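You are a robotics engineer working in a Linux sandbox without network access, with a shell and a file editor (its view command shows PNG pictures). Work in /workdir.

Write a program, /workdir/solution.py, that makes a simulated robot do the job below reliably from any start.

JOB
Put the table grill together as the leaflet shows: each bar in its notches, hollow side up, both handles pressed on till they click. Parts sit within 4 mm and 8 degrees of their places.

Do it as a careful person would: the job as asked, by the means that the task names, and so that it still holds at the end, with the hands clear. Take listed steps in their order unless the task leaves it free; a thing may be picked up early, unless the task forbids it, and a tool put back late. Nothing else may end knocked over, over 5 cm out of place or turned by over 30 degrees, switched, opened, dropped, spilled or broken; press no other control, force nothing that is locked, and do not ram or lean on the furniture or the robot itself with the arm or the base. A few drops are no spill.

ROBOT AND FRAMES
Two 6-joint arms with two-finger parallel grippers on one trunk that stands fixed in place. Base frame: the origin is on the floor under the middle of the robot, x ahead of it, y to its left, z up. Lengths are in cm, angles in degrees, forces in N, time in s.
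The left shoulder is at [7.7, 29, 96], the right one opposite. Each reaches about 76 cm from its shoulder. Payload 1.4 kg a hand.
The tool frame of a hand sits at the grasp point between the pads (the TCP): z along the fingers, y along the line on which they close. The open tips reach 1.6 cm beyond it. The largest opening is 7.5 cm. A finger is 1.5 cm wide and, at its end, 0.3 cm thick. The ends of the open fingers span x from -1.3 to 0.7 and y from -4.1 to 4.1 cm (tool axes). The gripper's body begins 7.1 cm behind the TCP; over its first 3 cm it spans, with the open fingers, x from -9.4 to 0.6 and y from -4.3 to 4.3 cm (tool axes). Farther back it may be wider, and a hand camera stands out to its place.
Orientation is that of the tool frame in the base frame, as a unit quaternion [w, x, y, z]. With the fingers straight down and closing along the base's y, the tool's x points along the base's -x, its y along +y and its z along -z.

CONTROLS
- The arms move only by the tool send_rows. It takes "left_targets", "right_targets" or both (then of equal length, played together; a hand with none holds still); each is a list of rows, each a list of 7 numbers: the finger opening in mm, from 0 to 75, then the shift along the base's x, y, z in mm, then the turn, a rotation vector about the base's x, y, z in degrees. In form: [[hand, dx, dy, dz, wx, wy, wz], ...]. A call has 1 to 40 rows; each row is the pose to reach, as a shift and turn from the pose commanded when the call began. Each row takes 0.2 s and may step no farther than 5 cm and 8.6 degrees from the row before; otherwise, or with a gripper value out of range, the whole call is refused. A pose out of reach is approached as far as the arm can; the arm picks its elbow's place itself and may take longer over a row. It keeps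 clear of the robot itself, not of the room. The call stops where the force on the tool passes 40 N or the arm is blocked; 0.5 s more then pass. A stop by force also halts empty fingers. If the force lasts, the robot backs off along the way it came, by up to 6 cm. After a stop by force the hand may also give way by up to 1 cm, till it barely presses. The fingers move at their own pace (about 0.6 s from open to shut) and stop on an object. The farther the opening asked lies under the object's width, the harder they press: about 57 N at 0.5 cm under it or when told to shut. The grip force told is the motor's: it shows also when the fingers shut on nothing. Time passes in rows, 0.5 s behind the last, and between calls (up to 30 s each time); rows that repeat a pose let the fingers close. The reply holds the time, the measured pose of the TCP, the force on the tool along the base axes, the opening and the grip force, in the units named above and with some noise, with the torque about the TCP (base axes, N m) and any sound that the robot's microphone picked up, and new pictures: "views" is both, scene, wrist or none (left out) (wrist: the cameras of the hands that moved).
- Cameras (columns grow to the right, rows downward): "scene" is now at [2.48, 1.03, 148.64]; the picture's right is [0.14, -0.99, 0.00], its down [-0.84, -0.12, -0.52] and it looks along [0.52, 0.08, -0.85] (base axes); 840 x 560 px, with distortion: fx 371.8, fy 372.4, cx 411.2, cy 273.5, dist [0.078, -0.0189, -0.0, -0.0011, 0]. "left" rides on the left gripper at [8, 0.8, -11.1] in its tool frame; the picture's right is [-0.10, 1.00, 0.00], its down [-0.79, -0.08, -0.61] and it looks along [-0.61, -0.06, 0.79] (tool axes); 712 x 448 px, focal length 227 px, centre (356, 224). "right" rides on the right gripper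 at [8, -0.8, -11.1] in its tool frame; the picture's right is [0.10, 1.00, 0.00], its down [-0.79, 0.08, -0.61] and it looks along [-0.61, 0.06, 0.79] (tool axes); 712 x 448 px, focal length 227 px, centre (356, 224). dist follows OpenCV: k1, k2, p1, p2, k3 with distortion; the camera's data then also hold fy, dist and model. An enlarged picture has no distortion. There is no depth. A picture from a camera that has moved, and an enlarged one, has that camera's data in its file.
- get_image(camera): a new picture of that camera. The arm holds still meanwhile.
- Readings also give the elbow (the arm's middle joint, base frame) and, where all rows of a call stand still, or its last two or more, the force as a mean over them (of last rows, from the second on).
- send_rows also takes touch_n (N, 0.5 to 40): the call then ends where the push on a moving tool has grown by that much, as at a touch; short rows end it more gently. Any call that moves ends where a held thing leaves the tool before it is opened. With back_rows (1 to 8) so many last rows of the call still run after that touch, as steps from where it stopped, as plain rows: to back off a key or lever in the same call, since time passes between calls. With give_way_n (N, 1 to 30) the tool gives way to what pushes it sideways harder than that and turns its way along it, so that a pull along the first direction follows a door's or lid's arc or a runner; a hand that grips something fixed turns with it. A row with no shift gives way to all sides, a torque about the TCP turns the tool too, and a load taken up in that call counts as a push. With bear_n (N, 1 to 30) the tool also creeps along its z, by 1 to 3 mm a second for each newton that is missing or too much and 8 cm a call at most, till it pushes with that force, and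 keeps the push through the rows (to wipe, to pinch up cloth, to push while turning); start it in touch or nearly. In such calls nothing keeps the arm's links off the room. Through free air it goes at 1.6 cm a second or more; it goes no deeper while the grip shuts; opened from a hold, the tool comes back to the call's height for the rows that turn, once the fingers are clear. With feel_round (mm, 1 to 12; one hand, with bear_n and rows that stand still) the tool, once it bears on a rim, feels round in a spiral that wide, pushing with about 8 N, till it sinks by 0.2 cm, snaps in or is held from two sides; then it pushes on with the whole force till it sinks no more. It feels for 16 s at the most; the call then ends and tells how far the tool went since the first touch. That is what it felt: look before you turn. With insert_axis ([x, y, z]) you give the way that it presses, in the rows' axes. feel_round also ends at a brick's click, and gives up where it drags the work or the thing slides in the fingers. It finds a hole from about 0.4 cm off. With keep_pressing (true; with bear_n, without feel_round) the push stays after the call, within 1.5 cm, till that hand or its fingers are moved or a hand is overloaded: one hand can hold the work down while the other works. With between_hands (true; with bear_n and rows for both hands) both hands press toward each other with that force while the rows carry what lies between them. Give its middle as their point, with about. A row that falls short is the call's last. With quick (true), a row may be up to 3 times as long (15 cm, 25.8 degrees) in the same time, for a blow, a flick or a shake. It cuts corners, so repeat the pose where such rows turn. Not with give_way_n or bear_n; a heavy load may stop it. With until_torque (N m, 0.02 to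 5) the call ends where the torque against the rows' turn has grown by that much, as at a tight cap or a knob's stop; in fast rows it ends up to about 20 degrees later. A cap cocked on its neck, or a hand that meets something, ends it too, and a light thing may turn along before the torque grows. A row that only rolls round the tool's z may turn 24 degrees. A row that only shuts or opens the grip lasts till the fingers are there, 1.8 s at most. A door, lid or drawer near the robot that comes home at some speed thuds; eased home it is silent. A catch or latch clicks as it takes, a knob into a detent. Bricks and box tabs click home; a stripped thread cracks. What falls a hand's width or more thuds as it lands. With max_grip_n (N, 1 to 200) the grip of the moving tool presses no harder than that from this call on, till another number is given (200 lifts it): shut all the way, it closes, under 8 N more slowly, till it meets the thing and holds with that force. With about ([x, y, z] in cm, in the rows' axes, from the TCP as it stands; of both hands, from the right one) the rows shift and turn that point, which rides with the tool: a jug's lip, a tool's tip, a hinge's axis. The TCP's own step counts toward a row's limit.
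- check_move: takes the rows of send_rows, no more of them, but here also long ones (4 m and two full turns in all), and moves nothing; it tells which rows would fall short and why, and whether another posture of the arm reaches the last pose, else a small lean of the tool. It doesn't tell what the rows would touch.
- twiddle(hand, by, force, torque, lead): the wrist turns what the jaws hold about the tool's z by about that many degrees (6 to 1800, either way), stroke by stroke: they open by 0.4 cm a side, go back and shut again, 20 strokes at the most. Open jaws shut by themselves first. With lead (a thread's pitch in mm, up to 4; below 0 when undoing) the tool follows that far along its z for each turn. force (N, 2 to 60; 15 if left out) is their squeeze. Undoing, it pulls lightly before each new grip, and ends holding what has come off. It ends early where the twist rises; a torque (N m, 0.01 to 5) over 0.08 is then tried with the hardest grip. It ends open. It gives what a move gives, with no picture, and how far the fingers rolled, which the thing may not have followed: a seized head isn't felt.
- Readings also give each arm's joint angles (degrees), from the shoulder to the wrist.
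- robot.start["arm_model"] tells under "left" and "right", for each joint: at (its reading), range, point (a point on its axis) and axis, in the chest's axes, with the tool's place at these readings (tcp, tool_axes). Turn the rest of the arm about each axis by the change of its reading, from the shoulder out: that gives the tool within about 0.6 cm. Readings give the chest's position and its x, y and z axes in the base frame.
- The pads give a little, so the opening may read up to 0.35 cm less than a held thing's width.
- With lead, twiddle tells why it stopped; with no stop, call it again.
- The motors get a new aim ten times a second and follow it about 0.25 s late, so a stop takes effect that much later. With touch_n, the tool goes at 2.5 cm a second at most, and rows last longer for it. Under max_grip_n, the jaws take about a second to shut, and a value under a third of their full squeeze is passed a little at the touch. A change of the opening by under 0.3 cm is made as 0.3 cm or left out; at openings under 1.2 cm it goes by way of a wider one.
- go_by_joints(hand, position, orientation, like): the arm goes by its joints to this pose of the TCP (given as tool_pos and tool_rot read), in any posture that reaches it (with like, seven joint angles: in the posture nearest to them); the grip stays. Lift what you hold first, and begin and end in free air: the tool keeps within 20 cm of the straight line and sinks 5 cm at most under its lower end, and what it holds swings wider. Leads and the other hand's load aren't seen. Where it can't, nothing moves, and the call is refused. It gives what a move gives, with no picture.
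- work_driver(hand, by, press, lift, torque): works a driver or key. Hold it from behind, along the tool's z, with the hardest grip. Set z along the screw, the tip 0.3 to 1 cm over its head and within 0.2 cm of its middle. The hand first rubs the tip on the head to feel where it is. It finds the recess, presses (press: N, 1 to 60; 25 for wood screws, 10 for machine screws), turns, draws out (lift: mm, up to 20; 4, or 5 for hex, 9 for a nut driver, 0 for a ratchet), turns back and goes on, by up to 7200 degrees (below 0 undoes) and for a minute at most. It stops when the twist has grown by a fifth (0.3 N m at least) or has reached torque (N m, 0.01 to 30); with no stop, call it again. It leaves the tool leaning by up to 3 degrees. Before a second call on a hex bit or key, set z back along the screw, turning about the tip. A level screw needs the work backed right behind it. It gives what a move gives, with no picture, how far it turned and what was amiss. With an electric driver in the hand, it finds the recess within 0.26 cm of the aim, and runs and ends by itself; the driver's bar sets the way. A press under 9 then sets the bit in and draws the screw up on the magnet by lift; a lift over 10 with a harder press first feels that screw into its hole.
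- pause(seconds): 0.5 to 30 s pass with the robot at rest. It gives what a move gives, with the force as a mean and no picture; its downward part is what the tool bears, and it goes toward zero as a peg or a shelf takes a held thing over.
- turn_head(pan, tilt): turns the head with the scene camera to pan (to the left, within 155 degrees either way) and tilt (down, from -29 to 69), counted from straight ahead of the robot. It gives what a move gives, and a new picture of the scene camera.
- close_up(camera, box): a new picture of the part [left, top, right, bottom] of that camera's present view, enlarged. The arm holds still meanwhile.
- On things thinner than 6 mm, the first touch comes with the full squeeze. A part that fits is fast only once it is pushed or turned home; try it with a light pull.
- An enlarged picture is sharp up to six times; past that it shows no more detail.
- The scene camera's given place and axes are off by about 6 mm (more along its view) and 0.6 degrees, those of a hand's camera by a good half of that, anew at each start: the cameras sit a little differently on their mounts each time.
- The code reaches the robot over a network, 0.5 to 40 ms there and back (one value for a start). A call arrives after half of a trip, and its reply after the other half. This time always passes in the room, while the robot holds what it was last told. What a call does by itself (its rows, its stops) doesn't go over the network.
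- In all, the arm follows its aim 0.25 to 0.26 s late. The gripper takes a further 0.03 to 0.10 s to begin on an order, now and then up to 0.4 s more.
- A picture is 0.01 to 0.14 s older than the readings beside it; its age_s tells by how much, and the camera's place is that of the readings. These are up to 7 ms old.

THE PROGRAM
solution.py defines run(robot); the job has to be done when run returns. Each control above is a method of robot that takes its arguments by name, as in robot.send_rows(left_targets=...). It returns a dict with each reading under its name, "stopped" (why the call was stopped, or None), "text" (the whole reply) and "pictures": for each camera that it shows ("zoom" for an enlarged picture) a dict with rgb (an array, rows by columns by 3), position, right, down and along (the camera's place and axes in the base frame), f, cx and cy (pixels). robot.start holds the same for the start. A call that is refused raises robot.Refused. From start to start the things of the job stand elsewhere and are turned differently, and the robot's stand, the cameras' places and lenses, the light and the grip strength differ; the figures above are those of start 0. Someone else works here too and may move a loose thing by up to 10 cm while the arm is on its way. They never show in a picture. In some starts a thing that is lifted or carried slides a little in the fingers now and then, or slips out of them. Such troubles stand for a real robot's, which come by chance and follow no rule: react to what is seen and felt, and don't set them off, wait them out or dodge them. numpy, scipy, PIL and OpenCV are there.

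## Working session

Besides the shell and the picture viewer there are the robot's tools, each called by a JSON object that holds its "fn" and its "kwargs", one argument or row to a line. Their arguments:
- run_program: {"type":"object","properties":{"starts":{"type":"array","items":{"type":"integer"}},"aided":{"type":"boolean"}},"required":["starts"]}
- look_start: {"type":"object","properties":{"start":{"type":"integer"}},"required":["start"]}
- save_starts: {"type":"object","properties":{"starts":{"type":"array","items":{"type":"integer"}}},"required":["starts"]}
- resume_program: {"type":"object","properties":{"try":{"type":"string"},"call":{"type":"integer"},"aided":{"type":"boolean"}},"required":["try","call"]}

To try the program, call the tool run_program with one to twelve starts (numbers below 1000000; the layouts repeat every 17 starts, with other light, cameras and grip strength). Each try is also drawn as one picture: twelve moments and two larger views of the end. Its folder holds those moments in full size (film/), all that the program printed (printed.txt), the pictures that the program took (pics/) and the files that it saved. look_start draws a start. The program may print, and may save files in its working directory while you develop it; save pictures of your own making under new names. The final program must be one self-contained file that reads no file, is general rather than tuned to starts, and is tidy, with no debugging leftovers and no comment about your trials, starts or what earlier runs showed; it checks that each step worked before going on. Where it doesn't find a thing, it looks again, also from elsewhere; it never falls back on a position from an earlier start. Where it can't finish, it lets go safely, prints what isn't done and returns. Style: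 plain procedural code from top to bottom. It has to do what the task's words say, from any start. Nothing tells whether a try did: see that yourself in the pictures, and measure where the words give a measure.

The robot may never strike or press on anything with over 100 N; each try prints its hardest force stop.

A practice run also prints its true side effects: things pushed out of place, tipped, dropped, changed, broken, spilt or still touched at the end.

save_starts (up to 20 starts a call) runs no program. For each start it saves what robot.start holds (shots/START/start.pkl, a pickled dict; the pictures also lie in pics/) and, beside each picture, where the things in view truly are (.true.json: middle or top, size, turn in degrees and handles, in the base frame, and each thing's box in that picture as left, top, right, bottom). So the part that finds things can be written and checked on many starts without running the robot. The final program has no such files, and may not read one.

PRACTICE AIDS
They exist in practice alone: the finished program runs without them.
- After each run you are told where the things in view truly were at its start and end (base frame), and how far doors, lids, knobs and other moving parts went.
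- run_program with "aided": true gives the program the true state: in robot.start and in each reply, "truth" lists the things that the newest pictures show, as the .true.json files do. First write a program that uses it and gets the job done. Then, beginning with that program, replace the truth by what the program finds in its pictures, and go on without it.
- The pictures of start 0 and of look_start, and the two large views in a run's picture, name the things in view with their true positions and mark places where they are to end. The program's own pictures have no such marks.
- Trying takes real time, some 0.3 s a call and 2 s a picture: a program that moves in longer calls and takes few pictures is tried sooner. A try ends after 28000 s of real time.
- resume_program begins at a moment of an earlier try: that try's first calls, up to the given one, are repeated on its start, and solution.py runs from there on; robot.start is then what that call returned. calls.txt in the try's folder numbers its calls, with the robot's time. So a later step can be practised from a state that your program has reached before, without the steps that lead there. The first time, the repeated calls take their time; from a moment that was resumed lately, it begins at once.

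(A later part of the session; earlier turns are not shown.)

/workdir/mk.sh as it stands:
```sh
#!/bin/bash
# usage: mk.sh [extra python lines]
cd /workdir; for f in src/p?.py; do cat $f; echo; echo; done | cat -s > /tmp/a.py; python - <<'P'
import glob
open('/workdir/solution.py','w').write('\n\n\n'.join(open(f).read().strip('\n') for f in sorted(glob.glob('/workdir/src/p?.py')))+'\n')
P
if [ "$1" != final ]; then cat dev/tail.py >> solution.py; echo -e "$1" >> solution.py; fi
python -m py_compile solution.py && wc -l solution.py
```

```bash
cd /workdir; grep -E "PLAN|PRINT|ACCESS|SITS|LETGO|WAYOUT|=== " runs/057_start125/log.txt | cut -c1-190; ./mk.sh final; cp -r src src_old13; diff solution.py final_055.py
```

```text
 218  230 === slot 0 pan call 24 173 MB
 227  230 PLAN pan inf
 228  230 ACCESS 1.3 ['(62.0 21.9 75.4 y-8 t26 l0)', '(56.1 22.8 75.4 y-8 t26 l0)'] [('bar', array([46.77, 18.03]))]
 228  230 PLAN bar inf
 228  230 ACCESS 1.2 [] [('handle', array([42.42, 12.89]))]
 230  230 PLAN handle 4.7 right (42.3 12.3 76.0 y80 t32 l0) (54.4 -33.0 76.0 y0 t32 l0) stopover
 285  283   LETGO handle [ 54.53 -33.01  75.29]
 314  296 === slot 0 pan call 50 173 MB
 325  296 PLAN pan inf
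 326  296 ACCESS 1.3 ['(62.0 21.9 75.5 y-8 t26 l0)', '(56.1 22.8 75.5 y-8 t26 l0)'] [('bar', array([46.77, 18.03]))]
 327  296 PLAN bar 2.1 left (39.6 16.1 76.0 y7 t0 l0) (47.1 13.7 75.9 y90 t0 l-62) stopover
 388  349   LETGO bar [47.27 21.03 74.68]
 417  365 === slot 0 pan call 78 175 MB
 424  365 PLAN pan inf
 425  365 ACCESS 1.3 ['(62.0 21.9 75.4 y-8 t26 l0)', '(56.1 22.8 75.4 y-8 t26 l0)'] []
 471  403 === slot 0 pan call 94 176 MB
 478  403 PLAN pan 1.3 left (58.9 22.2 76.0 y-1 t46 l0) (61.2 -0.5 80.0 y-3 t46 l0) 
 502  429   WAYOUT [2.   3.46 2.6 ]
 547  455   LETGO pan [61.7  -0.51 78.04]
 554  461   SITS True 123 pan est [ 0.06 -0.04  3.9 ] tilt 1 0.81 0.80 0.81
1640 solution.py
1199,1209d1198
< def clearing_moves(world, way, keep_clear=NO_POINTS, deeper=True):
<     """Legs, each with its part, that clear this way; if its blockers are hard to take too, also the ways to them."""
<     room = np.vstack([apply(place, shape['points']) for shape, place in way['room']])
<     room = np.vstack([keep_clear, room[room[:, 2] < TABLE + 6]])
<     legs = [(plan_move(world, other, None, room), other) for other in way['blockers']]
<     if deeper and all(leg['cost'] >= 30 for leg, _ in legs):
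<         for inner in filter(None, [plan_access(world, other) for other in way['blockers']]):
<             legs += clearing_moves(world, inner, room, False)
<     return legs
< 
< 
1601,1602c1590,1593
<     if way:
<         leg, thing = min(clearing_moves(world, way) + [(leg, thing)], key=lambda item: item[0]['cost'])
---
>     if way and way['blockers']:
>         room = np.vstack([apply(place, shape['points']) for shape, place in way['room']])
>         legs = [(plan_move(world, other, None, room[room[:, 2] < TABLE + 6]), other) for other in way['blockers']]
>         leg, thing = min(legs + [(leg, thing)], key=lambda item: item[0]['cost'])
```

```bash
cd /workdir; wc -l solution.py; diff solution.py final_055.py | head -100; python -c "import ast;ast.parse(open('solution.py').read())"
```

```text
1640 solution.py
1199,1209d1198
< def clearing_moves(world, way, keep_clear=NO_POINTS, deeper=True):
<     """Legs, each with its part, that clear this way; if its blockers are hard to take too, also the ways to them."""
<     room = np.vstack([apply(place, shape['points']) for shape, place in way['room']])
<     room = np.vstack([keep_clear, room[room[:, 2] < TABLE + 6]])
<     legs = [(plan_move(world, other, None, room), other) for other in way['blockers']]
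<     if deeper and all(leg['cost'] >= 30 for leg, _ in legs):
<         for inner in filter(None, [plan_access(world, other) for other in way['blockers']]):
<             legs += clearing_moves(world, inner, room, False)
<     return legs
< 
< 
1601,1602c1590,1593
<     if way:
<         leg, thing = min(clearing_moves(world, way) + [(leg, thing)], key=lambda item: item[0]['cost'])
---
>     if way and way['blockers']:
>         room = np.vstack([apply(place, shape['points']) for shape, place in way['room']])
>         legs = [(plan_move(world, other, None, room[room[:, 2] < TABLE + 6]), other) for other in way['blockers']]
>         leg, thing = min(legs + [(leg, thing)], key=lambda item: item[0]['cost'])
```

{"fn": "run_program", "kwargs": {
  "starts": [127,128,129,130,131,132,133,134,135,136]
}}

```text
start 127: the program ran to its end; ended at 1093 s after 553 calls; force stops 0; side effects: none; picture: runs/058_start127/film.png
truly, at the start (base frame, cm): table grill middle [55.2, 10.4, 79.2], turned -89.0 degrees; ash pan middle [59.6, 41.7, 75.1], turned -94.0 degrees; coal grate middle [62.7, -24.3, 75.1], turned -71.0 degrees; grease cup middle [37.7, -30.8, 75.8], turned -175.0 degrees; grease gutter middle [36.6, 5.1, 74.8], turned -75.0 degrees; grill bar middle [41.5, 29.5, 75.0], turned -90.0 degrees; grill bar middle [41.5, 34.5, 75.0], turned -90.0 degrees; grill bar middle [36.3, 47.3, 75.0], turned 1.0 degrees; grill bar middle [40.1, -9.6, 75.0], turned -89.0 degrees; grill bar middle [40.9, -15.8, 75.0], turned -90.0 degrees; grill bar middle [41.5, -19.5, 75.0], turned -90.0 degrees; wooden handle middle [36.8, 20.4, 75.5], turned -168.0 degrees; wooden handle middle [42.7, 41.2, 75.5], turned -139.0 degrees; long mixer tube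 middle [40.0, -37.0, 77.7], turned -90.0 degrees
truly, at the end (base frame, cm): table grill middle [55.2, 10.4, 79.2], turned -89.0 degrees; ash pan middle [57.6, 10.5, 79.0], turned -89.0 degrees; coal grate middle [57.6, 10.4, 81.5], turned -89.0 degrees; grease cup middle [47.3, 10.3, 78.8], turned -93.0 degrees; grease gutter middle [48.4, 10.3, 82.0], turned -90.0 degrees; grill bar middle [57.5, 12.2, 84.1], turned -89.0 degrees; grill bar middle [57.4, 15.8, 84.1], turned -89.0 degrees; grill bar middle [57.3, 19.4, 84.1], turned -89.0 degrees; grill bar middle [57.6, 8.6, 84.1], turned -89.0 degrees; grill bar middle [57.7, 5.0, 84.1], turned -89.0 degrees; grill bar middle [57.6, 1.4, 84.1], turned -89.0 degrees; wooden handle middle [57.9, -3.9, 83.7], turned -104.0 degrees; wooden handle middle [57.4, 24.7, 83.7], turned 133.0 degrees; brass jet middle [38.0, -59.0, 75.1], turned -90.0 degrees; brass jet middle [38.0, -65.0, 75.1], turned -90.0 degrees; brass jet middle [38.0, -53.0, 75.1], turned -90.0 degrees
the bar slipped out of the fingers

start 128: the program ran to its end; ended at 1071 s after 529 calls; force stops 0; side effects: none; picture: runs/058_start128/film.png
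truly, at the start (base frame, cm): table grill middle [55.1, 5.0, 79.2], turned -90.0 degrees; ash pan middle [61.3, 36.9, 75.1], turned -79.0 degrees; coal grate middle [69.1, -23.7, 75.1], turned -173.0 degrees; grease cup middle [38.8, 2.9, 75.8], turned -156.0 degrees; grease gutter middle [31.2, 0.6, 74.8], turned -89.0 degrees; grill bar middle [41.5, 24.5, 75.0], turned -90.0 degrees; grill bar middle [39.3, 28.1, 75.0], turned -90.0 degrees; grill bar middle [40.2, 35.5, 75.0], turned -68.0 degrees; grill bar middle [41.7, -14.8, 75.0], turned -97.0 degrees; grill bar middle [39.4, -20.3, 75.0], turned -94.0 degrees; grill bar middle [41.8, -29.6, 75.0], turned -81.0 degrees; wooden handle middle [41.7, 20.1, 75.5], turned -173.0 degrees; wooden handle middle [39.0, 12.6, 75.5], turned -156.0 degrees
truly, at the end (base frame, cm): table grill middle [55.1, 5.0, 79.2], turned -90.0 degrees; ash pan middle [57.6, 5.0, 79.0], turned -90.0 degrees; coal grate middle [57.4, 5.0, 81.5], turned -90.0 degrees; grease cup middle [47.2, 5.1, 78.8], turned -60.0 degrees; grease gutter middle [48.2, 5.0, 82.0], turned -90.0 degrees; grill bar middle [57.3, 6.8, 84.1], turned -90.0 degrees; grill bar middle [57.3, 10.4, 84.1], turned -90.0 degrees; grill bar middle [57.4, 14.0, 84.1], turned -90.0 degrees; grill bar middle [57.4, 3.2, 84.1], turned -90.0 degrees; grill bar middle [57.3, -0.4, 84.1], turned -90.0 degrees; grill bar middle [57.3, -4.0, 84.1], turned -90.0 degrees; wooden handle middle [57.5, 19.3, 83.7], turned 141.0 degrees; wooden handle middle [57.5, -9.3, 83.7], turned -129.0 degrees; brass jet middle [38.0, -58.0, 75.1], turned -90.0 degrees; brass jet middle [38.0, -64.0, 75.1], turned -90.0 degrees; short mixer tube middle [38.0, -50.0, 76.5], turned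 -90.0 degrees
the gutter does not sit as it should

start 129: the program ran to its end; ended at 1032 s after 529 calls; force stops 0; side effects: none; picture: runs/058_start129/film.png
truly, at the start (base frame, cm): table grill middle [59.6, -3.5, 79.2], turned -91.0 degrees; ash pan middle [66.5, 26.0, 75.1], turned -91.0 degrees; coal grate middle [76.3, -32.9, 75.1], turned -6.0 degrees; grease cup middle [44.5, -4.0, 75.8], turned 44.0 degrees; grease gutter middle [37.2, 0.7, 74.8], turned -97.0 degrees; grill bar middle [48.9, 33.6, 75.0], turned -77.0 degrees; grill bar middle [45.4, 19.9, 75.0], turned -91.0 degrees; grill bar middle [48.8, 24.6, 75.0], turned -85.0 degrees; grill bar middle [49.8, -25.2, 75.0], turned -87.0 degrees; grill bar middle [46.5, -29.5, 75.0], turned -90.0 degrees; grill bar middle [48.8, -38.0, 75.0], turned -82.0 degrees; wooden handle middle [43.3, 15.3, 75.5], turned -29.0 degrees; wooden handle middle [41.0, -16.5, 75.5], turned 162.0 degrees; long mixer tube middle [45.0, -52.0, 77.7], turned -90.0 degrees; short mixer tube middle [43.0, -60.0, 76.5], turned -90.0 degrees; long mixer tube middle [52.0, -57.0, 77.7], turned -90.0 degrees
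truly, at the end (base frame, cm): table grill middle [59.6, -3.5, 79.2], turned -91.0 degrees; ash pan middle [62.0, -3.5, 79.0], turned -92.0 degrees; coal grate middle [62.0, -3.6, 81.5], turned -91.0 degrees; grease cup middle [51.7, -3.4, 78.8], turned 26.0 degrees; grease gutter middle [52.7, -3.3, 82.0], turned -92.0 degrees; grill bar middle [62.0, 5.4, 84.1], turned -91.0 degrees; grill bar middle [61.9, -1.8, 84.1], turned -91.0 degrees; grill bar middle [62.0, 1.8, 84.1], turned -91.0 degrees; grill bar middle [61.8, -5.4, 84.1], turned -91.0 degrees; grill bar middle [61.6, -12.6, 84.1], turned -91.0 degrees; grill bar middle [61.7, -9.0, 84.1], turned -91.0 degrees; wooden handle middle [62.4, 10.7, 83.7], turned 98.0 degrees; wooden handle middle [61.7, -17.9, 83.7], turned -133.0 degrees; short mixer tube middle [43.0, -60.0, 76.5], turned -90.0 degrees; long mixer tube middle [45.0, -52.0, 77.7], turned -90.0 degrees; brass jet middle [43.0, -68.0, 75.1], turned -90.0 degrees

start 130: the program ran to its end; ended at 1000 s after 507 calls; force stops 0; side effects: none; picture: runs/058_start130/film.png
truly, at the start (base frame, cm): table grill middle [60.1, 5.0, 79.2], turned -90.0 degrees; ash pan middle [64.2, 33.3, 75.1], turned -89.0 degrees; coal grate middle [67.7, -25.1, 75.1], turned 86.0 degrees; grease cup middle [46.1, 9.6, 75.8], turned 180.0 degrees; grease gutter middle [40.2, 7.2, 74.8], turned -91.0 degrees; grill bar middle [46.7, 25.0, 75.0], turned -87.0 degrees; grill bar middle [46.4, 30.7, 75.0], turned -91.0 degrees; grill bar middle [46.5, 34.5, 75.0], turned -90.0 degrees; grill bar middle [45.5, -14.8, 75.0], turned -89.0 degrees; grill bar middle [46.3, -22.0, 75.0], turned -84.0 degrees; grill bar middle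 [45.2, -30.7, 75.0], turned 67.0 degrees; wooden handle middle [51.6, 46.5, 75.5], turned -8.0 degrees; wooden handle middle [38.8, 44.4, 75.5], turned 106.0 degrees; long mixer tube middle [45.0, -42.0, 77.7], turned -90.0 degrees; short mixer tube middle [43.0, -50.0, 76.5], turned -90.0 degrees; long mixer tube middle [52.0, -47.0, 77.7], turned -90.0 degrees
truly, at the end (base frame, cm): table grill middle [60.1, 5.0, 79.2], turned -90.0 degrees; ash pan middle [62.4, 5.0, 79.0], turned -90.0 degrees; coal grate middle [62.4, 5.0, 81.5], turned 90.0 degrees; grease cup middle [52.1, 5.0, 78.8], turned -157.0 degrees; grease gutter middle [53.4, 5.0, 82.0], turned -90.0 degrees; grill bar middle [62.3, 6.8, 84.1], turned -90.0 degrees; grill bar middle [62.4, 10.4, 84.1], turned -90.0 degrees; grill bar middle [62.3, 14.0, 84.1], turned -90.0 degrees; grill bar middle [62.3, 3.2, 84.1], turned -90.0 degrees; grill bar middle [62.3, -0.4, 84.1], turned -90.0 degrees; grill bar middle [62.3, -4.0, 84.1], turned 90.0 degrees; wooden handle middle [62.5, 19.3, 83.7], turned 109.0 degrees; wooden handle middle [62.5, -9.3, 83.7], turned -79.0 degrees; brass jet middle [43.0, -58.0, 75.1], turned -90.0 degrees; short mixer tube middle [43.0, -50.0, 76.5], turned -90.0 degrees; brass jet middle [43.0, -64.0, 75.1], turned -90.0 degrees
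the bar slipped out of the fingers
the left hand camera does not show what it should

start 131: the program ran to its end; ended at 830 s after 425 calls; force stops 0; side effects: none; picture: runs/058_start131/film.png
truly, at the start (base frame, cm): table grill middle [56.4, 4.8, 79.2], turned -94.0 degrees; ash pan middle [61.6, 33.7, 75.1], turned -94.0 degrees; coal grate middle [68.7, -30.1, 75.1], turned -80.0 degrees; grease cup middle [41.1, -10.3, 75.8], turned -82.0 degrees; grease gutter middle [31.6, 10.1, 74.8], turned 80.0 degrees; grill bar middle [41.5, 24.5, 75.0], turned -90.0 degrees; grill bar middle [42.5, 30.0, 75.0], turned -95.0 degrees; grill bar middle [40.4, 35.9, 75.0], turned -93.0 degrees; grill bar middle [48.5, -35.7, 75.0], turned 91.0 degrees; grill bar middle [43.4, -16.4, 75.0], turned -98.0 degrees; grill bar middle [43.2, -27.3, 75.0], turned -66.0 degrees; wooden handle middle [46.1, 45.2, 75.5], turned 53.0 degrees; wooden handle middle [41.0, 1.6, 75.5], turned -69.0 degrees; long mixer tube middle [40.0, -42.0, 77.7], turned -90.0 degrees; short mixer tube middle [38.0, -50.0, 76.5], turned -90.0 degrees; long mixer tube middle [47.0, -47.0, 77.7], turned -90.0 degrees
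truly, at the end (base frame, cm): table grill middle [56.4, 4.8, 79.2], turned -94.0 degrees; ash pan middle [58.9, 4.7, 79.0], turned -93.0 degrees; coal grate middle [58.9, 4.8, 81.5], turned -94.0 degrees; grease cup middle [48.5, 5.4, 78.8], turned -13.0 degrees; grease gutter middle [49.6, 5.3, 82.0], turned 87.0 degrees; grill bar middle [58.8, 6.5, 84.1], turned -94.0 degrees; grill bar middle [59.0, 10.1, 84.1], turned -94.0 degrees; grill bar middle [59.2, 13.6, 84.1], turned -94.0 degrees; grill bar middle [58.2, -4.3, 84.1], turned 86.0 degrees; grill bar middle [58.5, 2.9, 84.1], turned -94.0 degrees; grill bar middle [58.5, -0.7, 84.1], turned -94.0 degrees; wooden handle middle [59.7, 18.9, 83.7], turned 96.0 degrees; wooden handle middle [57.9, -9.6, 83.7], turned -126.0 degrees; brass jet middle [38.0, -58.0, 75.1], turned -90.0 degrees; short mixer tube middle [38.0, -50.0, 76.5], turned -90.0 degrees; brass jet middle [38.0, -64.0, 75.1], turned -90.0 degrees
the right arm stopped in row 20 (right hand): the arm was blocked; the commanded pose is now the measured one

start 132: the program ran to its end; ended at 1043 s after 524 calls; force stops 0; side effects: none; picture: runs/058_start132/film.png
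truly, at the start (base frame, cm): table grill middle [60.0, 0.0, 79.2], turned -90.0 degrees; ash pan middle [65.6, 27.9, 75.1], turned -83.0 degrees; coal grate middle [77.3, -31.8, 75.1], turned 88.0 degrees; grease cup middle [54.3, -38.9, 75.8], turned 134.0 degrees; grease gutter middle [38.3, -4.1, 74.8], turned -96.0 degrees; grill bar middle [45.9, 20.0, 75.0], turned -86.0 degrees; grill bar middle [44.5, 28.0, 75.0], turned -98.0 degrees; grill bar middle [50.7, 41.5, 75.0], turned -92.0 degrees; grill bar middle [44.4, -20.3, 75.0], turned -87.0 degrees; grill bar middle [46.2, -24.7, 75.0], turned -88.0 degrees; grill bar middle [53.8, -31.0, 75.0], turned -90.0 degrees; wooden handle middle [45.1, -1.4, 75.5], turned -167.0 degrees; wooden handle middle [37.8, 12.3, 75.5], turned -130.0 degrees; long mixer tube middle [45.0, -47.0, 77.7], turned -90.0 degrees
truly, at the end (base frame, cm): table grill middle [60.0, 0.0, 79.2], turned -90.0 degrees; ash pan middle [62.5, 0.0, 79.0], turned -90.0 degrees; coal grate middle [62.5, 0.0, 81.5], turned 90.0 degrees; grease cup middle [52.2, -0.1, 78.8], turned 134.0 degrees; grease gutter middle [53.2, -0.2, 82.0], turned -90.0 degrees; grill bar middle [62.4, 1.8, 84.1], turned -90.0 degrees; grill bar middle [62.4, 5.4, 84.1], turned -90.0 degrees; grill bar middle [62.3, 9.0, 84.1], turned -90.0 degrees; grill bar middle [62.3, -1.8, 84.1], turned -90.0 degrees; grill bar middle [62.3, -5.4, 84.1], turned -90.0 degrees; grill bar middle [62.3, -9.0, 84.1], turned -90.0 degrees; wooden handle middle [62.5, -14.3, 83.7], turned -139.0 degrees; wooden handle middle [62.5, 14.3, 83.7], turned 133.0 degrees; short mixer tube middle [43.0, -55.0, 76.5], turned -90.0 degrees; brass jet middle [43.0, -63.0, 75.1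], turned -90.0 degrees; brass jet middle [43.0, -69.0, 75.1], turned -90.0 degrees

start 133: the program ran to its end; ended at 1013 s after 510 calls; force stops 0; side effects: none; picture: runs/058_start133/film.png
truly, at the start (base frame, cm): table grill middle [59.5, 14.4, 79.2], turned -90.0 degrees; ash pan middle [67.5, 45.1, 75.1], turned -92.0 degrees; coal grate middle [77.8, -13.9, 75.1], turned 173.0 degrees; grease cup middle [44.8, 11.7, 75.8], turned 9.0 degrees; grease gutter middle [38.6, 15.1, 74.8], turned -91.0 degrees; grill bar middle [46.4, 53.1, 75.0], turned 117.0 degrees; grill bar middle [46.6, 40.1, 75.0], turned -86.0 degrees; grill bar middle [46.5, 44.5, 75.0], turned -90.0 degrees; grill bar middle [49.5, -5.8, 75.0], turned -91.0 degrees; grill bar middle [55.3, -14.2, 75.0], turned -89.0 degrees; grill bar middle [53.4, -24.2, 75.0], turned -99.0 degrees; wooden handle middle [45.0, 33.7, 75.5], turned 174.0 degrees; wooden handle middle [39.7, 0.2, 75.5], turned 173.0 degrees; short mixer tube middle [43.0, -40.0, 76.5], turned -90.0 degrees; long mixer tube middle [45.0, -32.0, 77.7], turned -90.0 degrees; brass jet middle [43.0, -48.0, 75.1], turned -90.0 degrees
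truly, at the end (base frame, cm): table grill middle [59.5, 14.4, 79.2], turned -90.0 degrees; ash pan middle [61.9, 14.4, 79.0], turned -89.0 degrees; coal grate middle [61.8, 14.4, 81.5], turned -89.0 degrees; grease cup middle [51.6, 14.3, 78.8], turned 22.0 degrees; grease gutter middle [52.7, 14.4, 82.0], turned -90.0 degrees; grill bar middle [61.7, 23.4, 84.1], turned 90.0 degrees; grill bar middle [61.8, 16.2, 84.1], turned -90.0 degrees; grill bar middle [61.8, 19.8, 84.1], turned -90.0 degrees; grill bar middle [61.8, 12.6, 84.1], turned -90.0 degrees; grill bar middle [61.8, 9.0, 84.1], turned 90.0 degrees; grill bar middle [62.1, 5.4, 84.1], turned -90.0 degrees; wooden handle middle [61.9, 28.7, 83.7], turned 131.0 degrees; wooden handle middle [62.1, 0.1, 83.7], turned -129.0 degrees; brass jet middle [43.0, -60.0, 75.1], turned -90.0 degrees; brass jet middle [43.0, -54.0, 75.1], turned -90.0 degrees; brass jet middle [43.0, -48.0, 75.1], turned -90.0 degrees

start 134: the program ran to its end; ended at 887 s after 443 calls; force stops 0; side effects: none; picture: runs/058_start134/film.png
truly, at the start (base frame, cm): table grill middle [56.9, 4.4, 79.2], turned -90.0 degrees; ash pan middle [62.3, 34.1, 75.1], turned -89.0 degrees; coal grate middle [69.0, -29.7, 75.1], turned -178.0 degrees; grease cup middle [40.7, -6.9, 75.8], turned 102.0 degrees; grease gutter middle [31.6, 5.5, 74.8], turned -93.0 degrees; grill bar middle [41.5, 24.5, 75.0], turned -90.0 degrees; grill bar middle [44.9, 31.6, 75.0], turned -90.0 degrees; grill bar middle [43.9, 42.0, 75.0], turned 131.0 degrees; grill bar middle [39.1, -15.2, 75.0], turned -91.0 degrees; grill bar middle [43.7, -23.4, 75.0], turned -87.0 degrees; grill bar middle [40.6, -31.5,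 75.0], turned -104.0 degrees; wooden handle middle [39.8, 14.5, 75.5], turned -77.0 degrees; wooden handle middle [39.5, 4.5, 75.5], turned -27.0 degrees; long mixer tube middle [40.0, -42.0, 77.7], turned -90.0 degrees
truly, at the end (base frame, cm): table grill middle [56.9, 4.4, 79.2], turned -90.0 degrees; ash pan middle [59.3, 4.5, 79.0], turned -90.0 degrees; coal grate middle [59.4, 4.4, 81.5], turned -90.0 degrees; grease cup middle [49.0, 4.4, 78.8], turned -175.0 degrees; grease gutter middle [49.9, 4.5, 82.0], turned -90.0 degrees; grill bar middle [59.2, 6.2, 84.1], turned -90.0 degrees; grill bar middle [59.1, 9.8, 84.1], turned -90.0 degrees; grill bar middle [59.1, 13.4, 84.1], turned 90.0 degrees; grill bar middle [59.1, 2.6, 84.1], turned -90.0 degrees; grill bar middle [59.2, -1.0, 84.1], turned -90.0 degrees; grill bar middle [59.2, -4.6, 84.1], turned -90.0 degrees; wooden handle middle [59.3, 18.7, 83.7], turned 98.0 degrees; wooden handle middle [59.4, -9.9, 83.7], turned -120.0 degrees; brass jet middle [38.0, -64.0, 75.1], turned -90.0 degrees; brass jet middle [38.0, -58.0, 75.1], turned -90.0 degrees; short mixer tube middle [38.0, -50.0, 76.5], turned -90.0 degrees

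start 135: the program ran to its end; ended at 827 s after 422 calls; force stops 0; side effects: none; picture: runs/058_start135/film.png
truly, at the start (base frame, cm): table grill middle [54.9, 9.3, 79.2], turned -89.0 degrees; ash pan middle [60.6, 43.4, 75.1], turned -97.0 degrees; coal grate middle [66.0, -24.9, 75.1], turned 34.0 degrees; grease cup middle [40.0, 16.4, 75.8], turned -66.0 degrees; grease gutter middle [31.5, 8.0, 74.8], turned -91.0 degrees; grill bar middle [44.4, 29.1, 75.0], turned -90.0 degrees; grill bar middle [39.3, 33.1, 75.0], turned -89.0 degrees; grill bar middle [42.2, 45.5, 75.0], turned -27.0 degrees; grill bar middle [41.5, -9.5, 75.0], turned -90.0 degrees; grill bar middle [39.9, -16.3, 75.0], turned -98.0 degrees; grill bar middle [40.4, -28.1, 75.0], turned 86.0 degrees; wooden handle middle [32.8, 39.8, 75.5], turned 178.0 degrees; wooden handle middle [39.3, -3.1, 75.5], turned 93.0 degrees; long mixer tube middle [40.0, -37.0, 77.7], turned -90.0 degrees; short mixer tube middle [38.0, -45.0, 76.5], turned -90.0 degrees; long mixer tube middle [47.0, -42.0, 77.7], turned -90.0 degrees
truly, at the end (base frame, cm): table grill middle [54.9, 9.3, 79.2], turned -89.0 degrees; ash pan middle [57.3, 9.4, 79.0], turned -89.0 degrees; coal grate middle [57.4, 9.5, 81.5], turned 91.0 degrees; grease cup middle [47.0, 9.3, 78.8], turned -106.0 degrees; grease gutter middle [47.9, 9.2, 82.0], turned -90.0 degrees; grill bar middle [57.2, 11.2, 84.1], turned -89.0 degrees; grill bar middle [57.0, 14.8, 84.1], turned -89.0 degrees; grill bar middle [56.9, 18.4, 84.1], turned -89.0 degrees; grill bar middle [57.2, 7.6, 84.1], turned -89.0 degrees; grill bar middle [57.3, 4.0, 84.1], turned -89.0 degrees; grill bar middle [57.3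, 0.4, 84.1], turned 91.0 degrees; wooden handle middle [57.1, 23.7, 83.7], turned 133.0 degrees; wooden handle middle [57.6, -4.9, 83.7], turned -90.0 degrees; brass jet middle [38.0, -59.0, 75.1], turned -90.0 degrees; brass jet middle [38.0, -53.0, 75.1], turned -90.0 degrees; brass jet middle [38.0, -65.0, 75.1], turned -90.0 degrees

start 136: the program ran to its end; ended at 807 s after 316 calls; force stops 0; side effects: tg gutter is still touched; picture: runs/058_start136/film.png
truly, at the start (base frame, cm): table grill middle [55.8, 4.5, 79.2], turned -89.0 degrees; ash pan middle [64.8, 32.4, 75.1], turned -94.0 degrees; coal grate middle [67.1, -30.3, 75.1], turned 149.0 degrees; grease cup middle [39.5, -35.7, 75.8], turned -177.0 degrees; grease gutter middle [33.0, 4.3, 74.8], turned -88.0 degrees; grill bar middle [41.5, 24.5, 75.0], turned -90.0 degrees; grill bar middle [41.2, 29.9, 75.0], turned -95.0 degrees; grill bar middle [42.1, 41.7, 75.0], turned -127.0 degrees; grill bar middle [41.1, -15.0, 75.0], turned -89.0 degrees; grill bar middle [41.3, -22.3, 75.0], turned -78.0 degrees; grill bar middle [41.1, -2.6, 75.0], turned -9.0 degrees; wooden handle middle [32.5, 18.7, 75.5], turned -87.0 degrees; wooden handle middle [39.5, 12.1, 75.5], turned 17.0 degrees; long mixer tube middle [40.0, -42.0, 77.7], turned -90.0 degrees; long mixer tube middle [47.0, -47.0, 77.7], turned -90.0 degrees; short mixer tube middle [38.0, -50.0, 76.5], turned -90.0 degrees
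truly, at the end (base frame, cm): table grill middle [55.8, 4.5, 79.2], turned -89.0 degrees; ash pan middle [58.2, 4.5, 79.0], turned -90.0 degrees; coal grate middle [58.3, 4.5, 81.5], turned -89.0 degrees; grease cup middle [47.9, 4.3, 78.8], turned -112.0 degrees; grease gutter middle [21.4, 60.8, 98.5], turned 63.0 degrees; grill bar middle [41.5, 24.5, 75.0], turned -90.0 degrees; grill bar middle [41.2, 29.9, 75.0], turned -95.0 degrees; grill bar middle [42.1, 41.7, 75.0], turned -127.0 degrees; grill bar middle [41.1, -15.0, 75.0], turned -89.0 degrees; grill bar middle [41.3, -22.3, 75.0], turned -78.0 degrees; grill bar middle [41.1, -2.6, 75.0], turned -9.0 degrees; wooden handle middle [32.5, 18.7, 75.5], turned -87.0 degrees; wooden handle middle [41.8, 21.7, 75.4], turned -90.0 degrees; brass jet middle [38.0, -58.0, 75.1], turned -90.0 degrees; brass jet middle [38.0, -64.0, 75.1], turned -90.0 degrees; short mixer tube middle [38.0, -50.0, 76.5], turned -90.0 degrees
the gutter slipped out of the fingers
the gutter is no longer where it was
the gutter slipped out of the fingers
the fingers missed the gutter
there is no way to take the gutter
no gutter is to be seen
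no gutter is to be seen
not done: the gutter of step 4 is not in its place
not done: the bar of step 5 is not in its place
not done: the bar of step 6 is not in its place
not done: the bar of step 7 is not in its place
not done: the bar of step 8 is not in its place
not done: the bar of step 9 is not in its place
not done: the bar of step 10 is not in its place
not done: the handle of step 11 is not in its place
not done: the handle of step 12 is not in its place
```

```bash
cd /workdir; ls runs/058_start136 runs/058_start136/film; cat runs/058_start136/printed.txt; tail -n 130 runs/058_start136/calls.txt | cut -c1-200
```

```text
runs/058_start136:
calls.txt
film
film.png
pics
printed.txt
solution.py

runs/058_start136/film:
00_0s.png
01_45s.png
02_77s.png
03_115s.png
04_165s.png
05_229s.png
06_325s.png
07_419s.png
08_544s.png
09_626s.png
10_699s.png
11_807s.png
the gutter slipped out of the fingers
the gutter is no longer where it was
the gutter slipped out of the fingers
the fingers missed the gutter
there is no way to take the gutter
no gutter is to be seen
no gutter is to be seen
not done: the gutter of step 4 is not in its place
not done: the bar of step 5 is not in its place
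not done: the bar of step 6 is not in its place
not done: the bar of step 7 is not in its place
not done: the bar of step 8 is not in its place
not done: the bar of step 9 is not in its place
not done: the bar of step 10 is not in its place
not done: the handle of step 11 is not in its place
not done: the handle of step 12 is not in its place
187 398.8 s send_rows
188 399.9 s send_rows
189 401.9 s send_rows
190 401.9 s get_image
191 405.2 s send_rows
192 409.9 s send_rows
193 414.5 s send_rows
194 416.2 s send_rows
195 417.0 s go_by_joints
196 417.7 s go_by_joints
197 418.8 s turn_head
198 418.9 s close_up
199 418.9 s close_up
200 427.5 s send_rows
201 430.4 s send_rows
202 430.5 s get_image
203 437.2 s send_rows
204 437.3 s get_image
205 444.0 s send_rows
206 446.5 s send_rows
207 446.5 s get_image
208 453.5 s send_rows
209 453.6 s get_image
210 460.8 s send_rows
211 463.5 s send_rows
212 464.3 s go_by_joints
213 468.9 s send_rows
214 471.4 s send_rows
215 472.2 s go_by_joints
216 477.7 s send_rows
217 482.2 s send_rows
218 485.8 s send_rows
219 485.8 s get_image
220 488.6 s send_rows
221 488.6 s get_image
222 490.9 s send_rows
223 492.3 s send_rows
224 494.1 s send_rows
225 496.0 s send_rows
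226 497.9 s send_rows
227 499.1 s send_rows
228 500.2 s send_rows
229 504.9 s send_rows
230 509.5 s send_rows
231 513.4 s send_rows
232 514.1 s go_by_joints
233 514.9 s go_by_joints
234 516.0 s turn_head
235 516.1 s close_up
236 516.1 s close_up
237 526.1 s send_rows
238 529.1 s send_rows
239 529.1 s get_image
240 536.4 s send_rows
241 536.4 s get_image
242 543.8 s send_rows
243 546.3 s send_rows
244 546.3 s get_image
245 553.4 s send_rows
246 553.4 s get_image
247 575.5 s send_rows
248 578.2 s send_rows
249 578.9 s go_by_joints
250 583.6 s send_rows
251 586.2 s send_rows
252 586.9 s go_by_joints
253 588.3 s go_by_joints
254 589.0 s go_by_joints
255 590.2 s turn_head
256 590.3 s close_up
257 590.3 s close_up
258 599.9 s send_rows
259 602.6 s send_rows
260 602.6 s get_image
261 609.3 s send_rows
262 609.4 s get_image
263 616.8 s send_rows
264 619.3 s send_rows
265 619.3 s get_image
266 626.1 s send_rows
267 626.1 s get_image
268 646.6 s send_rows
269 649.3 s send_rows
270 650.0 s go_by_joints
271 654.7 s send_rows
272 657.2 s send_rows
273 658.0 s go_by_joints
274 658.0 s close_up
275 660.1 s go_by_joints
276 660.9 s go_by_joints
277 662.0 s turn_head
278 662.0 s close_up
279 662.1 s close_up
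280 671.9 s send_rows
281 674.8 s send_rows
282 674.8 s get_image
283 681.9 s send_rows
284 682.0 s get_image
285 689.6 s send_rows
286 692.2 s send_rows
287 692.2 s get_image
288 699.0 s send_rows
289 699.1 s get_image
290 722.0 s send_rows
291 724.8 s send_rows
292 725.5 s go_by_joints
293 730.2 s send_rows
294 732.8 s send_rows
295 733.5 s go_by_joints
296 734.3 s go_by_joints
297 735.0 s go_by_joints
298 736.1 s turn_head
299 736.2 s close_up
300 736.2 s close_up
301 745.5 s send_rows
302 748.3 s send_rows
303 748.3 s get_image
304 755.5 s send_rows
305 755.5 s get_image
306 763.0 s send_rows
307 765.6 s send_rows
308 765.6 s get_image
309 772.7 s send_rows
310 772.8 s get_image
311 795.6 s send_rows
312 798.4 s send_rows
313 799.1 s go_by_joints
314 803.8 s send_rows
315 806.3 s send_rows
316 807.1 s go_by_joints
```

View /workdir/runs/058_start136/film.png

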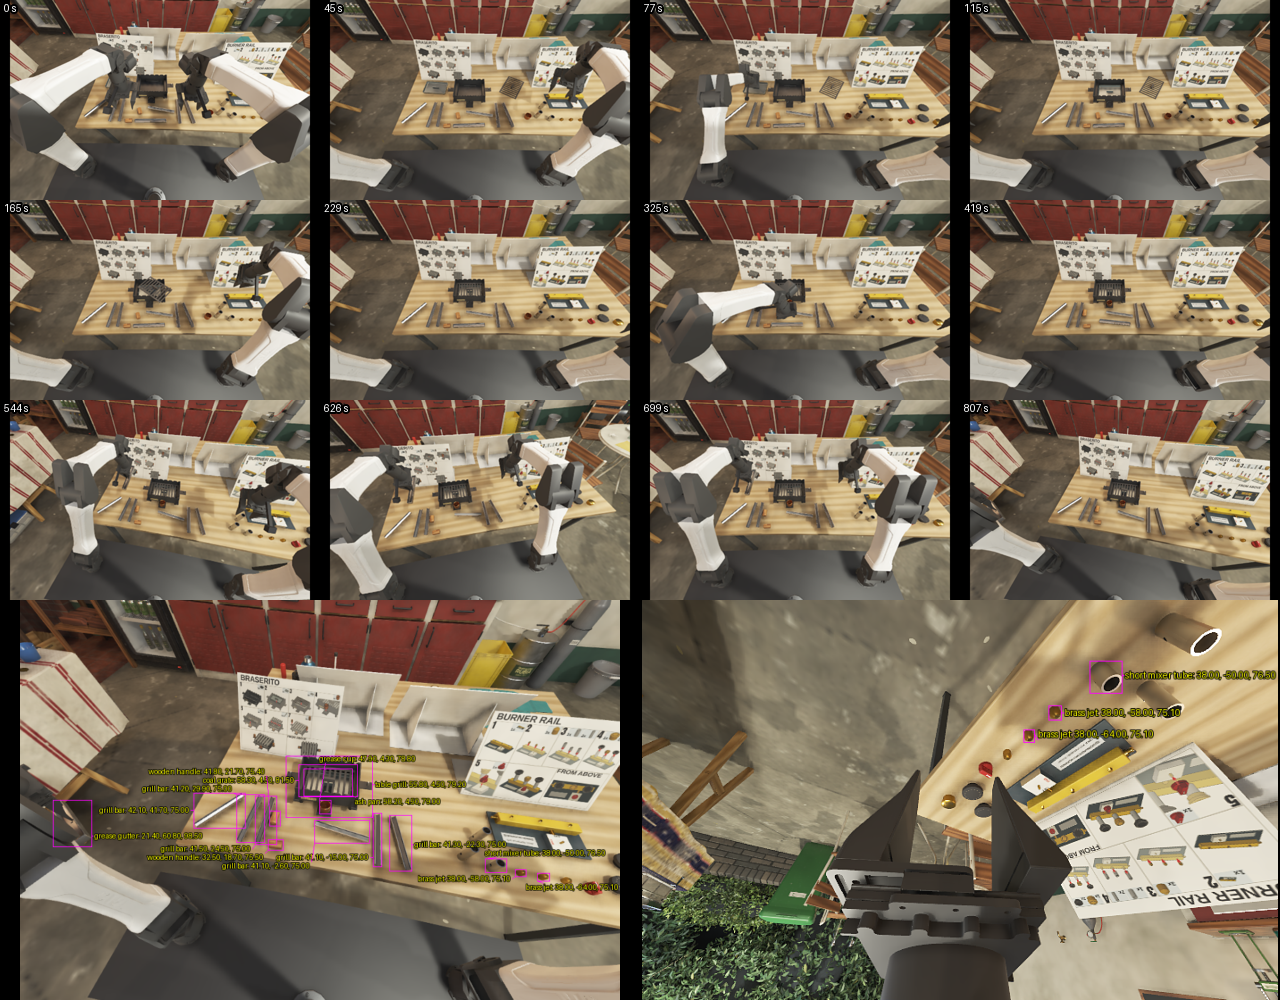

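```bash
cd /workdir; ls runs/058_start136/pics | grep png | tr '\n' ' '; echo; sed -n 140,232p runs/058_start136/calls.txt | cut -c1-120 | tr '\n' ';'; echo; grep -n "slipped\|missed the\|def " solution.py | sed -n 60,200p
```

```text
000_left.png 000_right.png 000_scene.png 006_scene.png 007_zoom.png 008_zoom.png 012_left.png 020_right.png 028_scene.png 029_zoom.png 030_zoom.png 031_zoom.png 036_left.png 039_left.png 046_left.png 050_left.png 052_left.png 064_left.png 070_scene.png 071_zoom.png 072_zoom.png 073_zoom.png 078_right.png 080_right.png 086_right.png 101_scene.png 102_zoom.png 103_zoom.png 107_left.png 109_left.png 115_left.png 118_left.png 120_left.png 129_left.png 135_scene.png 136_zoom.png 137_zoom.png 138_zoom.png 142_right.png 144_right.png 151_right.png 154_right.png 157_right.png 163_right.png 170_scene.png 171_zoom.png 172_zoom.png 173_zoom.png 178_left.png 180_left.png 186_left.png 194_scene.png 195_zoom.png 196_zoom.png 197_zoom.png 202_left.png 208_scene.png 209_zoom.png 210_zoom.png 211_zoom.png 215_left.png 218_left.png 224_left.png 232_scene.png 233_zoom.png 234_zoom.png 237_left.png 239_left.png 243_right.png 245_right.png 256_left.png 258_left.png 272_scene.png 273_zoom.png 274_zoom.png 277_left.png 279_left.png 283_right.png 285_right.png 295_scene.png 296_zoom.png 297_zoom.png 300_left.png 302_left.png 305_right.png 308_right.png 315_zoom.png 319_scene.png 320_zoom.png 321_zoom.png 324_left.png 326_left.png 329_right.png 332_right.png 341_scene.png 342_zoom.png 343_zoom.png 346_left.png 348_left.png 351_right.png 353_right.png 
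140 291.3 s turn_head;141 291.3 s close_up;142 291.4 s close_up;143 296.9 s close_up;144 302.5 s send_rows;145 307.2 s send_rows;146 310.2 s send_rows;147 310.2 s get_image;148 312.9 s send_rows;149 312.9 s get_image;150 314.8 s send_rows;151 316.6 s send_rows;152 317.9 s send_rows;153 319.0 s send_rows;154 321.0 s send_rows;155 321.0 s get_image;156 324.7 s send_rows;157 329.4 s send_rows;158 334.0 s send_rows;159 335.5 s send_rows;160 336.2 s go_by_joints;161 337.0 s go_by_joints;162 338.1 s turn_head;163 338.2 s close_up;164 338.2 s close_up;165 343.3 s close_up;166 349.3 s send_rows;167 353.9 s send_rows;168 357.2 s send_rows;169 357.2 s get_image;170 362.6 s send_rows;171 367.1 s send_rows;172 370.5 s send_rows;173 371.2 s go_by_joints;174 371.9 s go_by_joints;175 373.2 s turn_head;176 373.2 s close_up;177 373.3 s close_up;178 377.7 s close_up;179 383.5 s send_rows;180 388.1 s send_rows;181 390.6 s send_rows;182 390.6 s get_image;183 393.6 s send_rows;184 393.6 s get_image;185 395.7 s send_rows;186 397.4 s send_rows;187 398.8 s send_rows;188 399.9 s send_rows;189 401.9 s send_rows;190 401.9 s get_image;191 405.2 s send_rows;192 409.9 s send_rows;193 414.5 s send_rows;194 416.2 s send_rows;195 417.0 s go_by_joints;196 417.7 s go_by_joints;197 418.8 s turn_head;198 418.9 s close_up;199 418.9 s close_up;200 427.5 s send_rows;201 430.4 s send_rows;202 430.5 s get_image;203 437.2 s send_rows;204 437.3 s get_image;205 444.0 s send_rows;206 446.5 s send_rows;207 446.5 s get_image;208 453.5 s send_rows;209 453.6 s get_image;210 460.8 s send_rows;211 463.5 s send_rows;212 464.3 s go_by_joints;213 468.9 s send_rows;214 471.4 s send_rows;215 472.2 s go_by_joints;216 477.7 s send_rows;217 482.2 s send_rows;218 485.8 s send_rows;219 485.8 s get_image;220 488.6 s send_rows;221 488.6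 s get_image;222 490.9 s send_rows;223 492.3 s send_rows;224 494.1 s send_rows;225 496.0 s send_rows;226 497.9 s send_rows;227 499.1 s send_rows;228 500.2 s send_rows;229 504.9 s send_rows;230 509.5 s send_rows;231 513.4 s send_rows;232 514.1 s go_by_joints;
656:def tool(place, yaw, tilt):
661:def forward(side, joints):
671:def inverse(side, poses):
689:def true_pose(arm, joints=None):
695:def joints_for(arm, poses):
702:def within_limits(joints):
706:def jacobian(arm, joints, hold=np.eye(4)):
712:def give(arm, joints, force):
717:def new_arm(name, side):
723:def take_readings(arm, reply):
732:def rows_between(side, start, end):
740:def send(robot, arm, commands):
754:            raise Trouble('the %s slipped out of the fingers' % let_go(arm)['kind'])
759:def go_by_joints(robot, arm, joints):
768:def let_go(arm):
775:def weight_of(arm):
779:def command_for(arm, joints, heading=np.zeros(6, int)):
786:def resting_command(arm, joints, heading):
792:def drive(robot, arm, path, free=True):
811:def push_down(robot, arm, force):
819:def eased(count):
823:def line(arm, start, end):
830:def sweep(start, end):
836:def carried(arm, joints=None):
841:def tolerance(arm):
845:def misfit(arm, goal, joints=None):
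849:def fine_step(arm, goal):
863:def glide(robot, arm, joints, free=True):
869:def settle(robot, arm, goal, limit=3.0, rounds=4):
879:def on_arc(arm, gate, height):
885:def sink(robot, arm, level):
891:def set_fingers(robot, arm, opening):
897:def hand_shape(opening, with_camera=True):
904:def hand_view(robot, arm):
911:def locate(arm, view, screens, things):
953:def grasp(kind, place, yaw, tilt, opening, width, cost=0.0, roll=None, release=None):
985:def twins(kind, place):
991:def points_of(thing):
995:def on_table(thing):
999:def all_but(things, *left_out):
1003:def solid_points(world, *left_out):
1007:def columns(points):
1012:def gap_to(shape, place, points):
1019:def barrier(margin, least, scale):
1023:def reach_cost(arm, poses, rise):
1033:def before_robot(place, opening):
1038:def room_cost(place, opening, points):
1047:def grasp_costs(arm, kind, place, rise, points=None, fingers='opening'):
1058:def rests_on_rim(kind, place):
1067:def rim_spots(kind):
1072:def lie_of(thing):
1077:def must_be_tipped(thing):
1081:def cells_of(points):
1085:def free_room(world, thing, keep_clear):
1094:def stopovers(world, thing, keep_clear=NO_POINTS):
1106:def plan_move(world, thing, goal, keep_clear=NO_POINTS):
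1115:    def leg(cost, leave, leave_poses, stopover):
1120:    def onward(costs):
1141:def spot_for_load(world, arm):
1153:def lies_loose(thing):
1157:def hook_point(kind, place, back):
1164:def pulls(arm, thing, points):
1188:def plan_access(world, thing):
1199:def clearing_moves(world, way, keep_clear=NO_POINTS, deeper=True):
1210:def way_out(world, arm):
1235:def raised(place, height):
1239:def drawn_back(place, distance):
1244:def route(arm, goal, level, points):
1257:def approach(robot, world, arm, goal):
1268:def park(robot, world, arm):
1278:def anchor(world, view, screens):
1292:def calibrate(robot, world, arm):
1310:def is_there(view, kind, place, screens):
1318:def refit(view, kind, place, screens):
1325:def is_seated(kind, place, goal, limit):
1332:def look_at_part(robot, world, arm, thing):
1344:def look_at_load(robot, arm, landmarks):
1361:def come_near(robot, world, arm, thing, goal, opening):
1368:def line_up(robot, arm, gate, height, limit=1.8):
1377:def pick(robot, world, thing, leg):
1390:        raise Trouble('the fingers missed the %s' % thing['kind'])
1401:def pull_nearer(robot, world, thing, way):
1419:def release(robot, arm, distance):
1428:def lay_down(robot, world, arm, goal):
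1438:def lower(robot, arm, goal, nudge, landmarks):
1455:def press_home(robot, arm):
1466:def sits_well(robot, world, arm, thing, goal):
1484:def put_in(robot, world, arm, goal):
1504:def clear_hands(robot, world):
1512:def still_sits(view, thing, screens):
1519:def check_grill(view, world, grill):
1535:def lookout_view(robot, world, arm, x, height, tilt):
1545:def survey(robot, world, failures):
1565:def inspect(robot, world, thing):
1574:def move(robot, world, thing, leg, slot):
1586:def advance(robot, world, slot):
1611:def open_slots(world):
1616:def run(robot):
```

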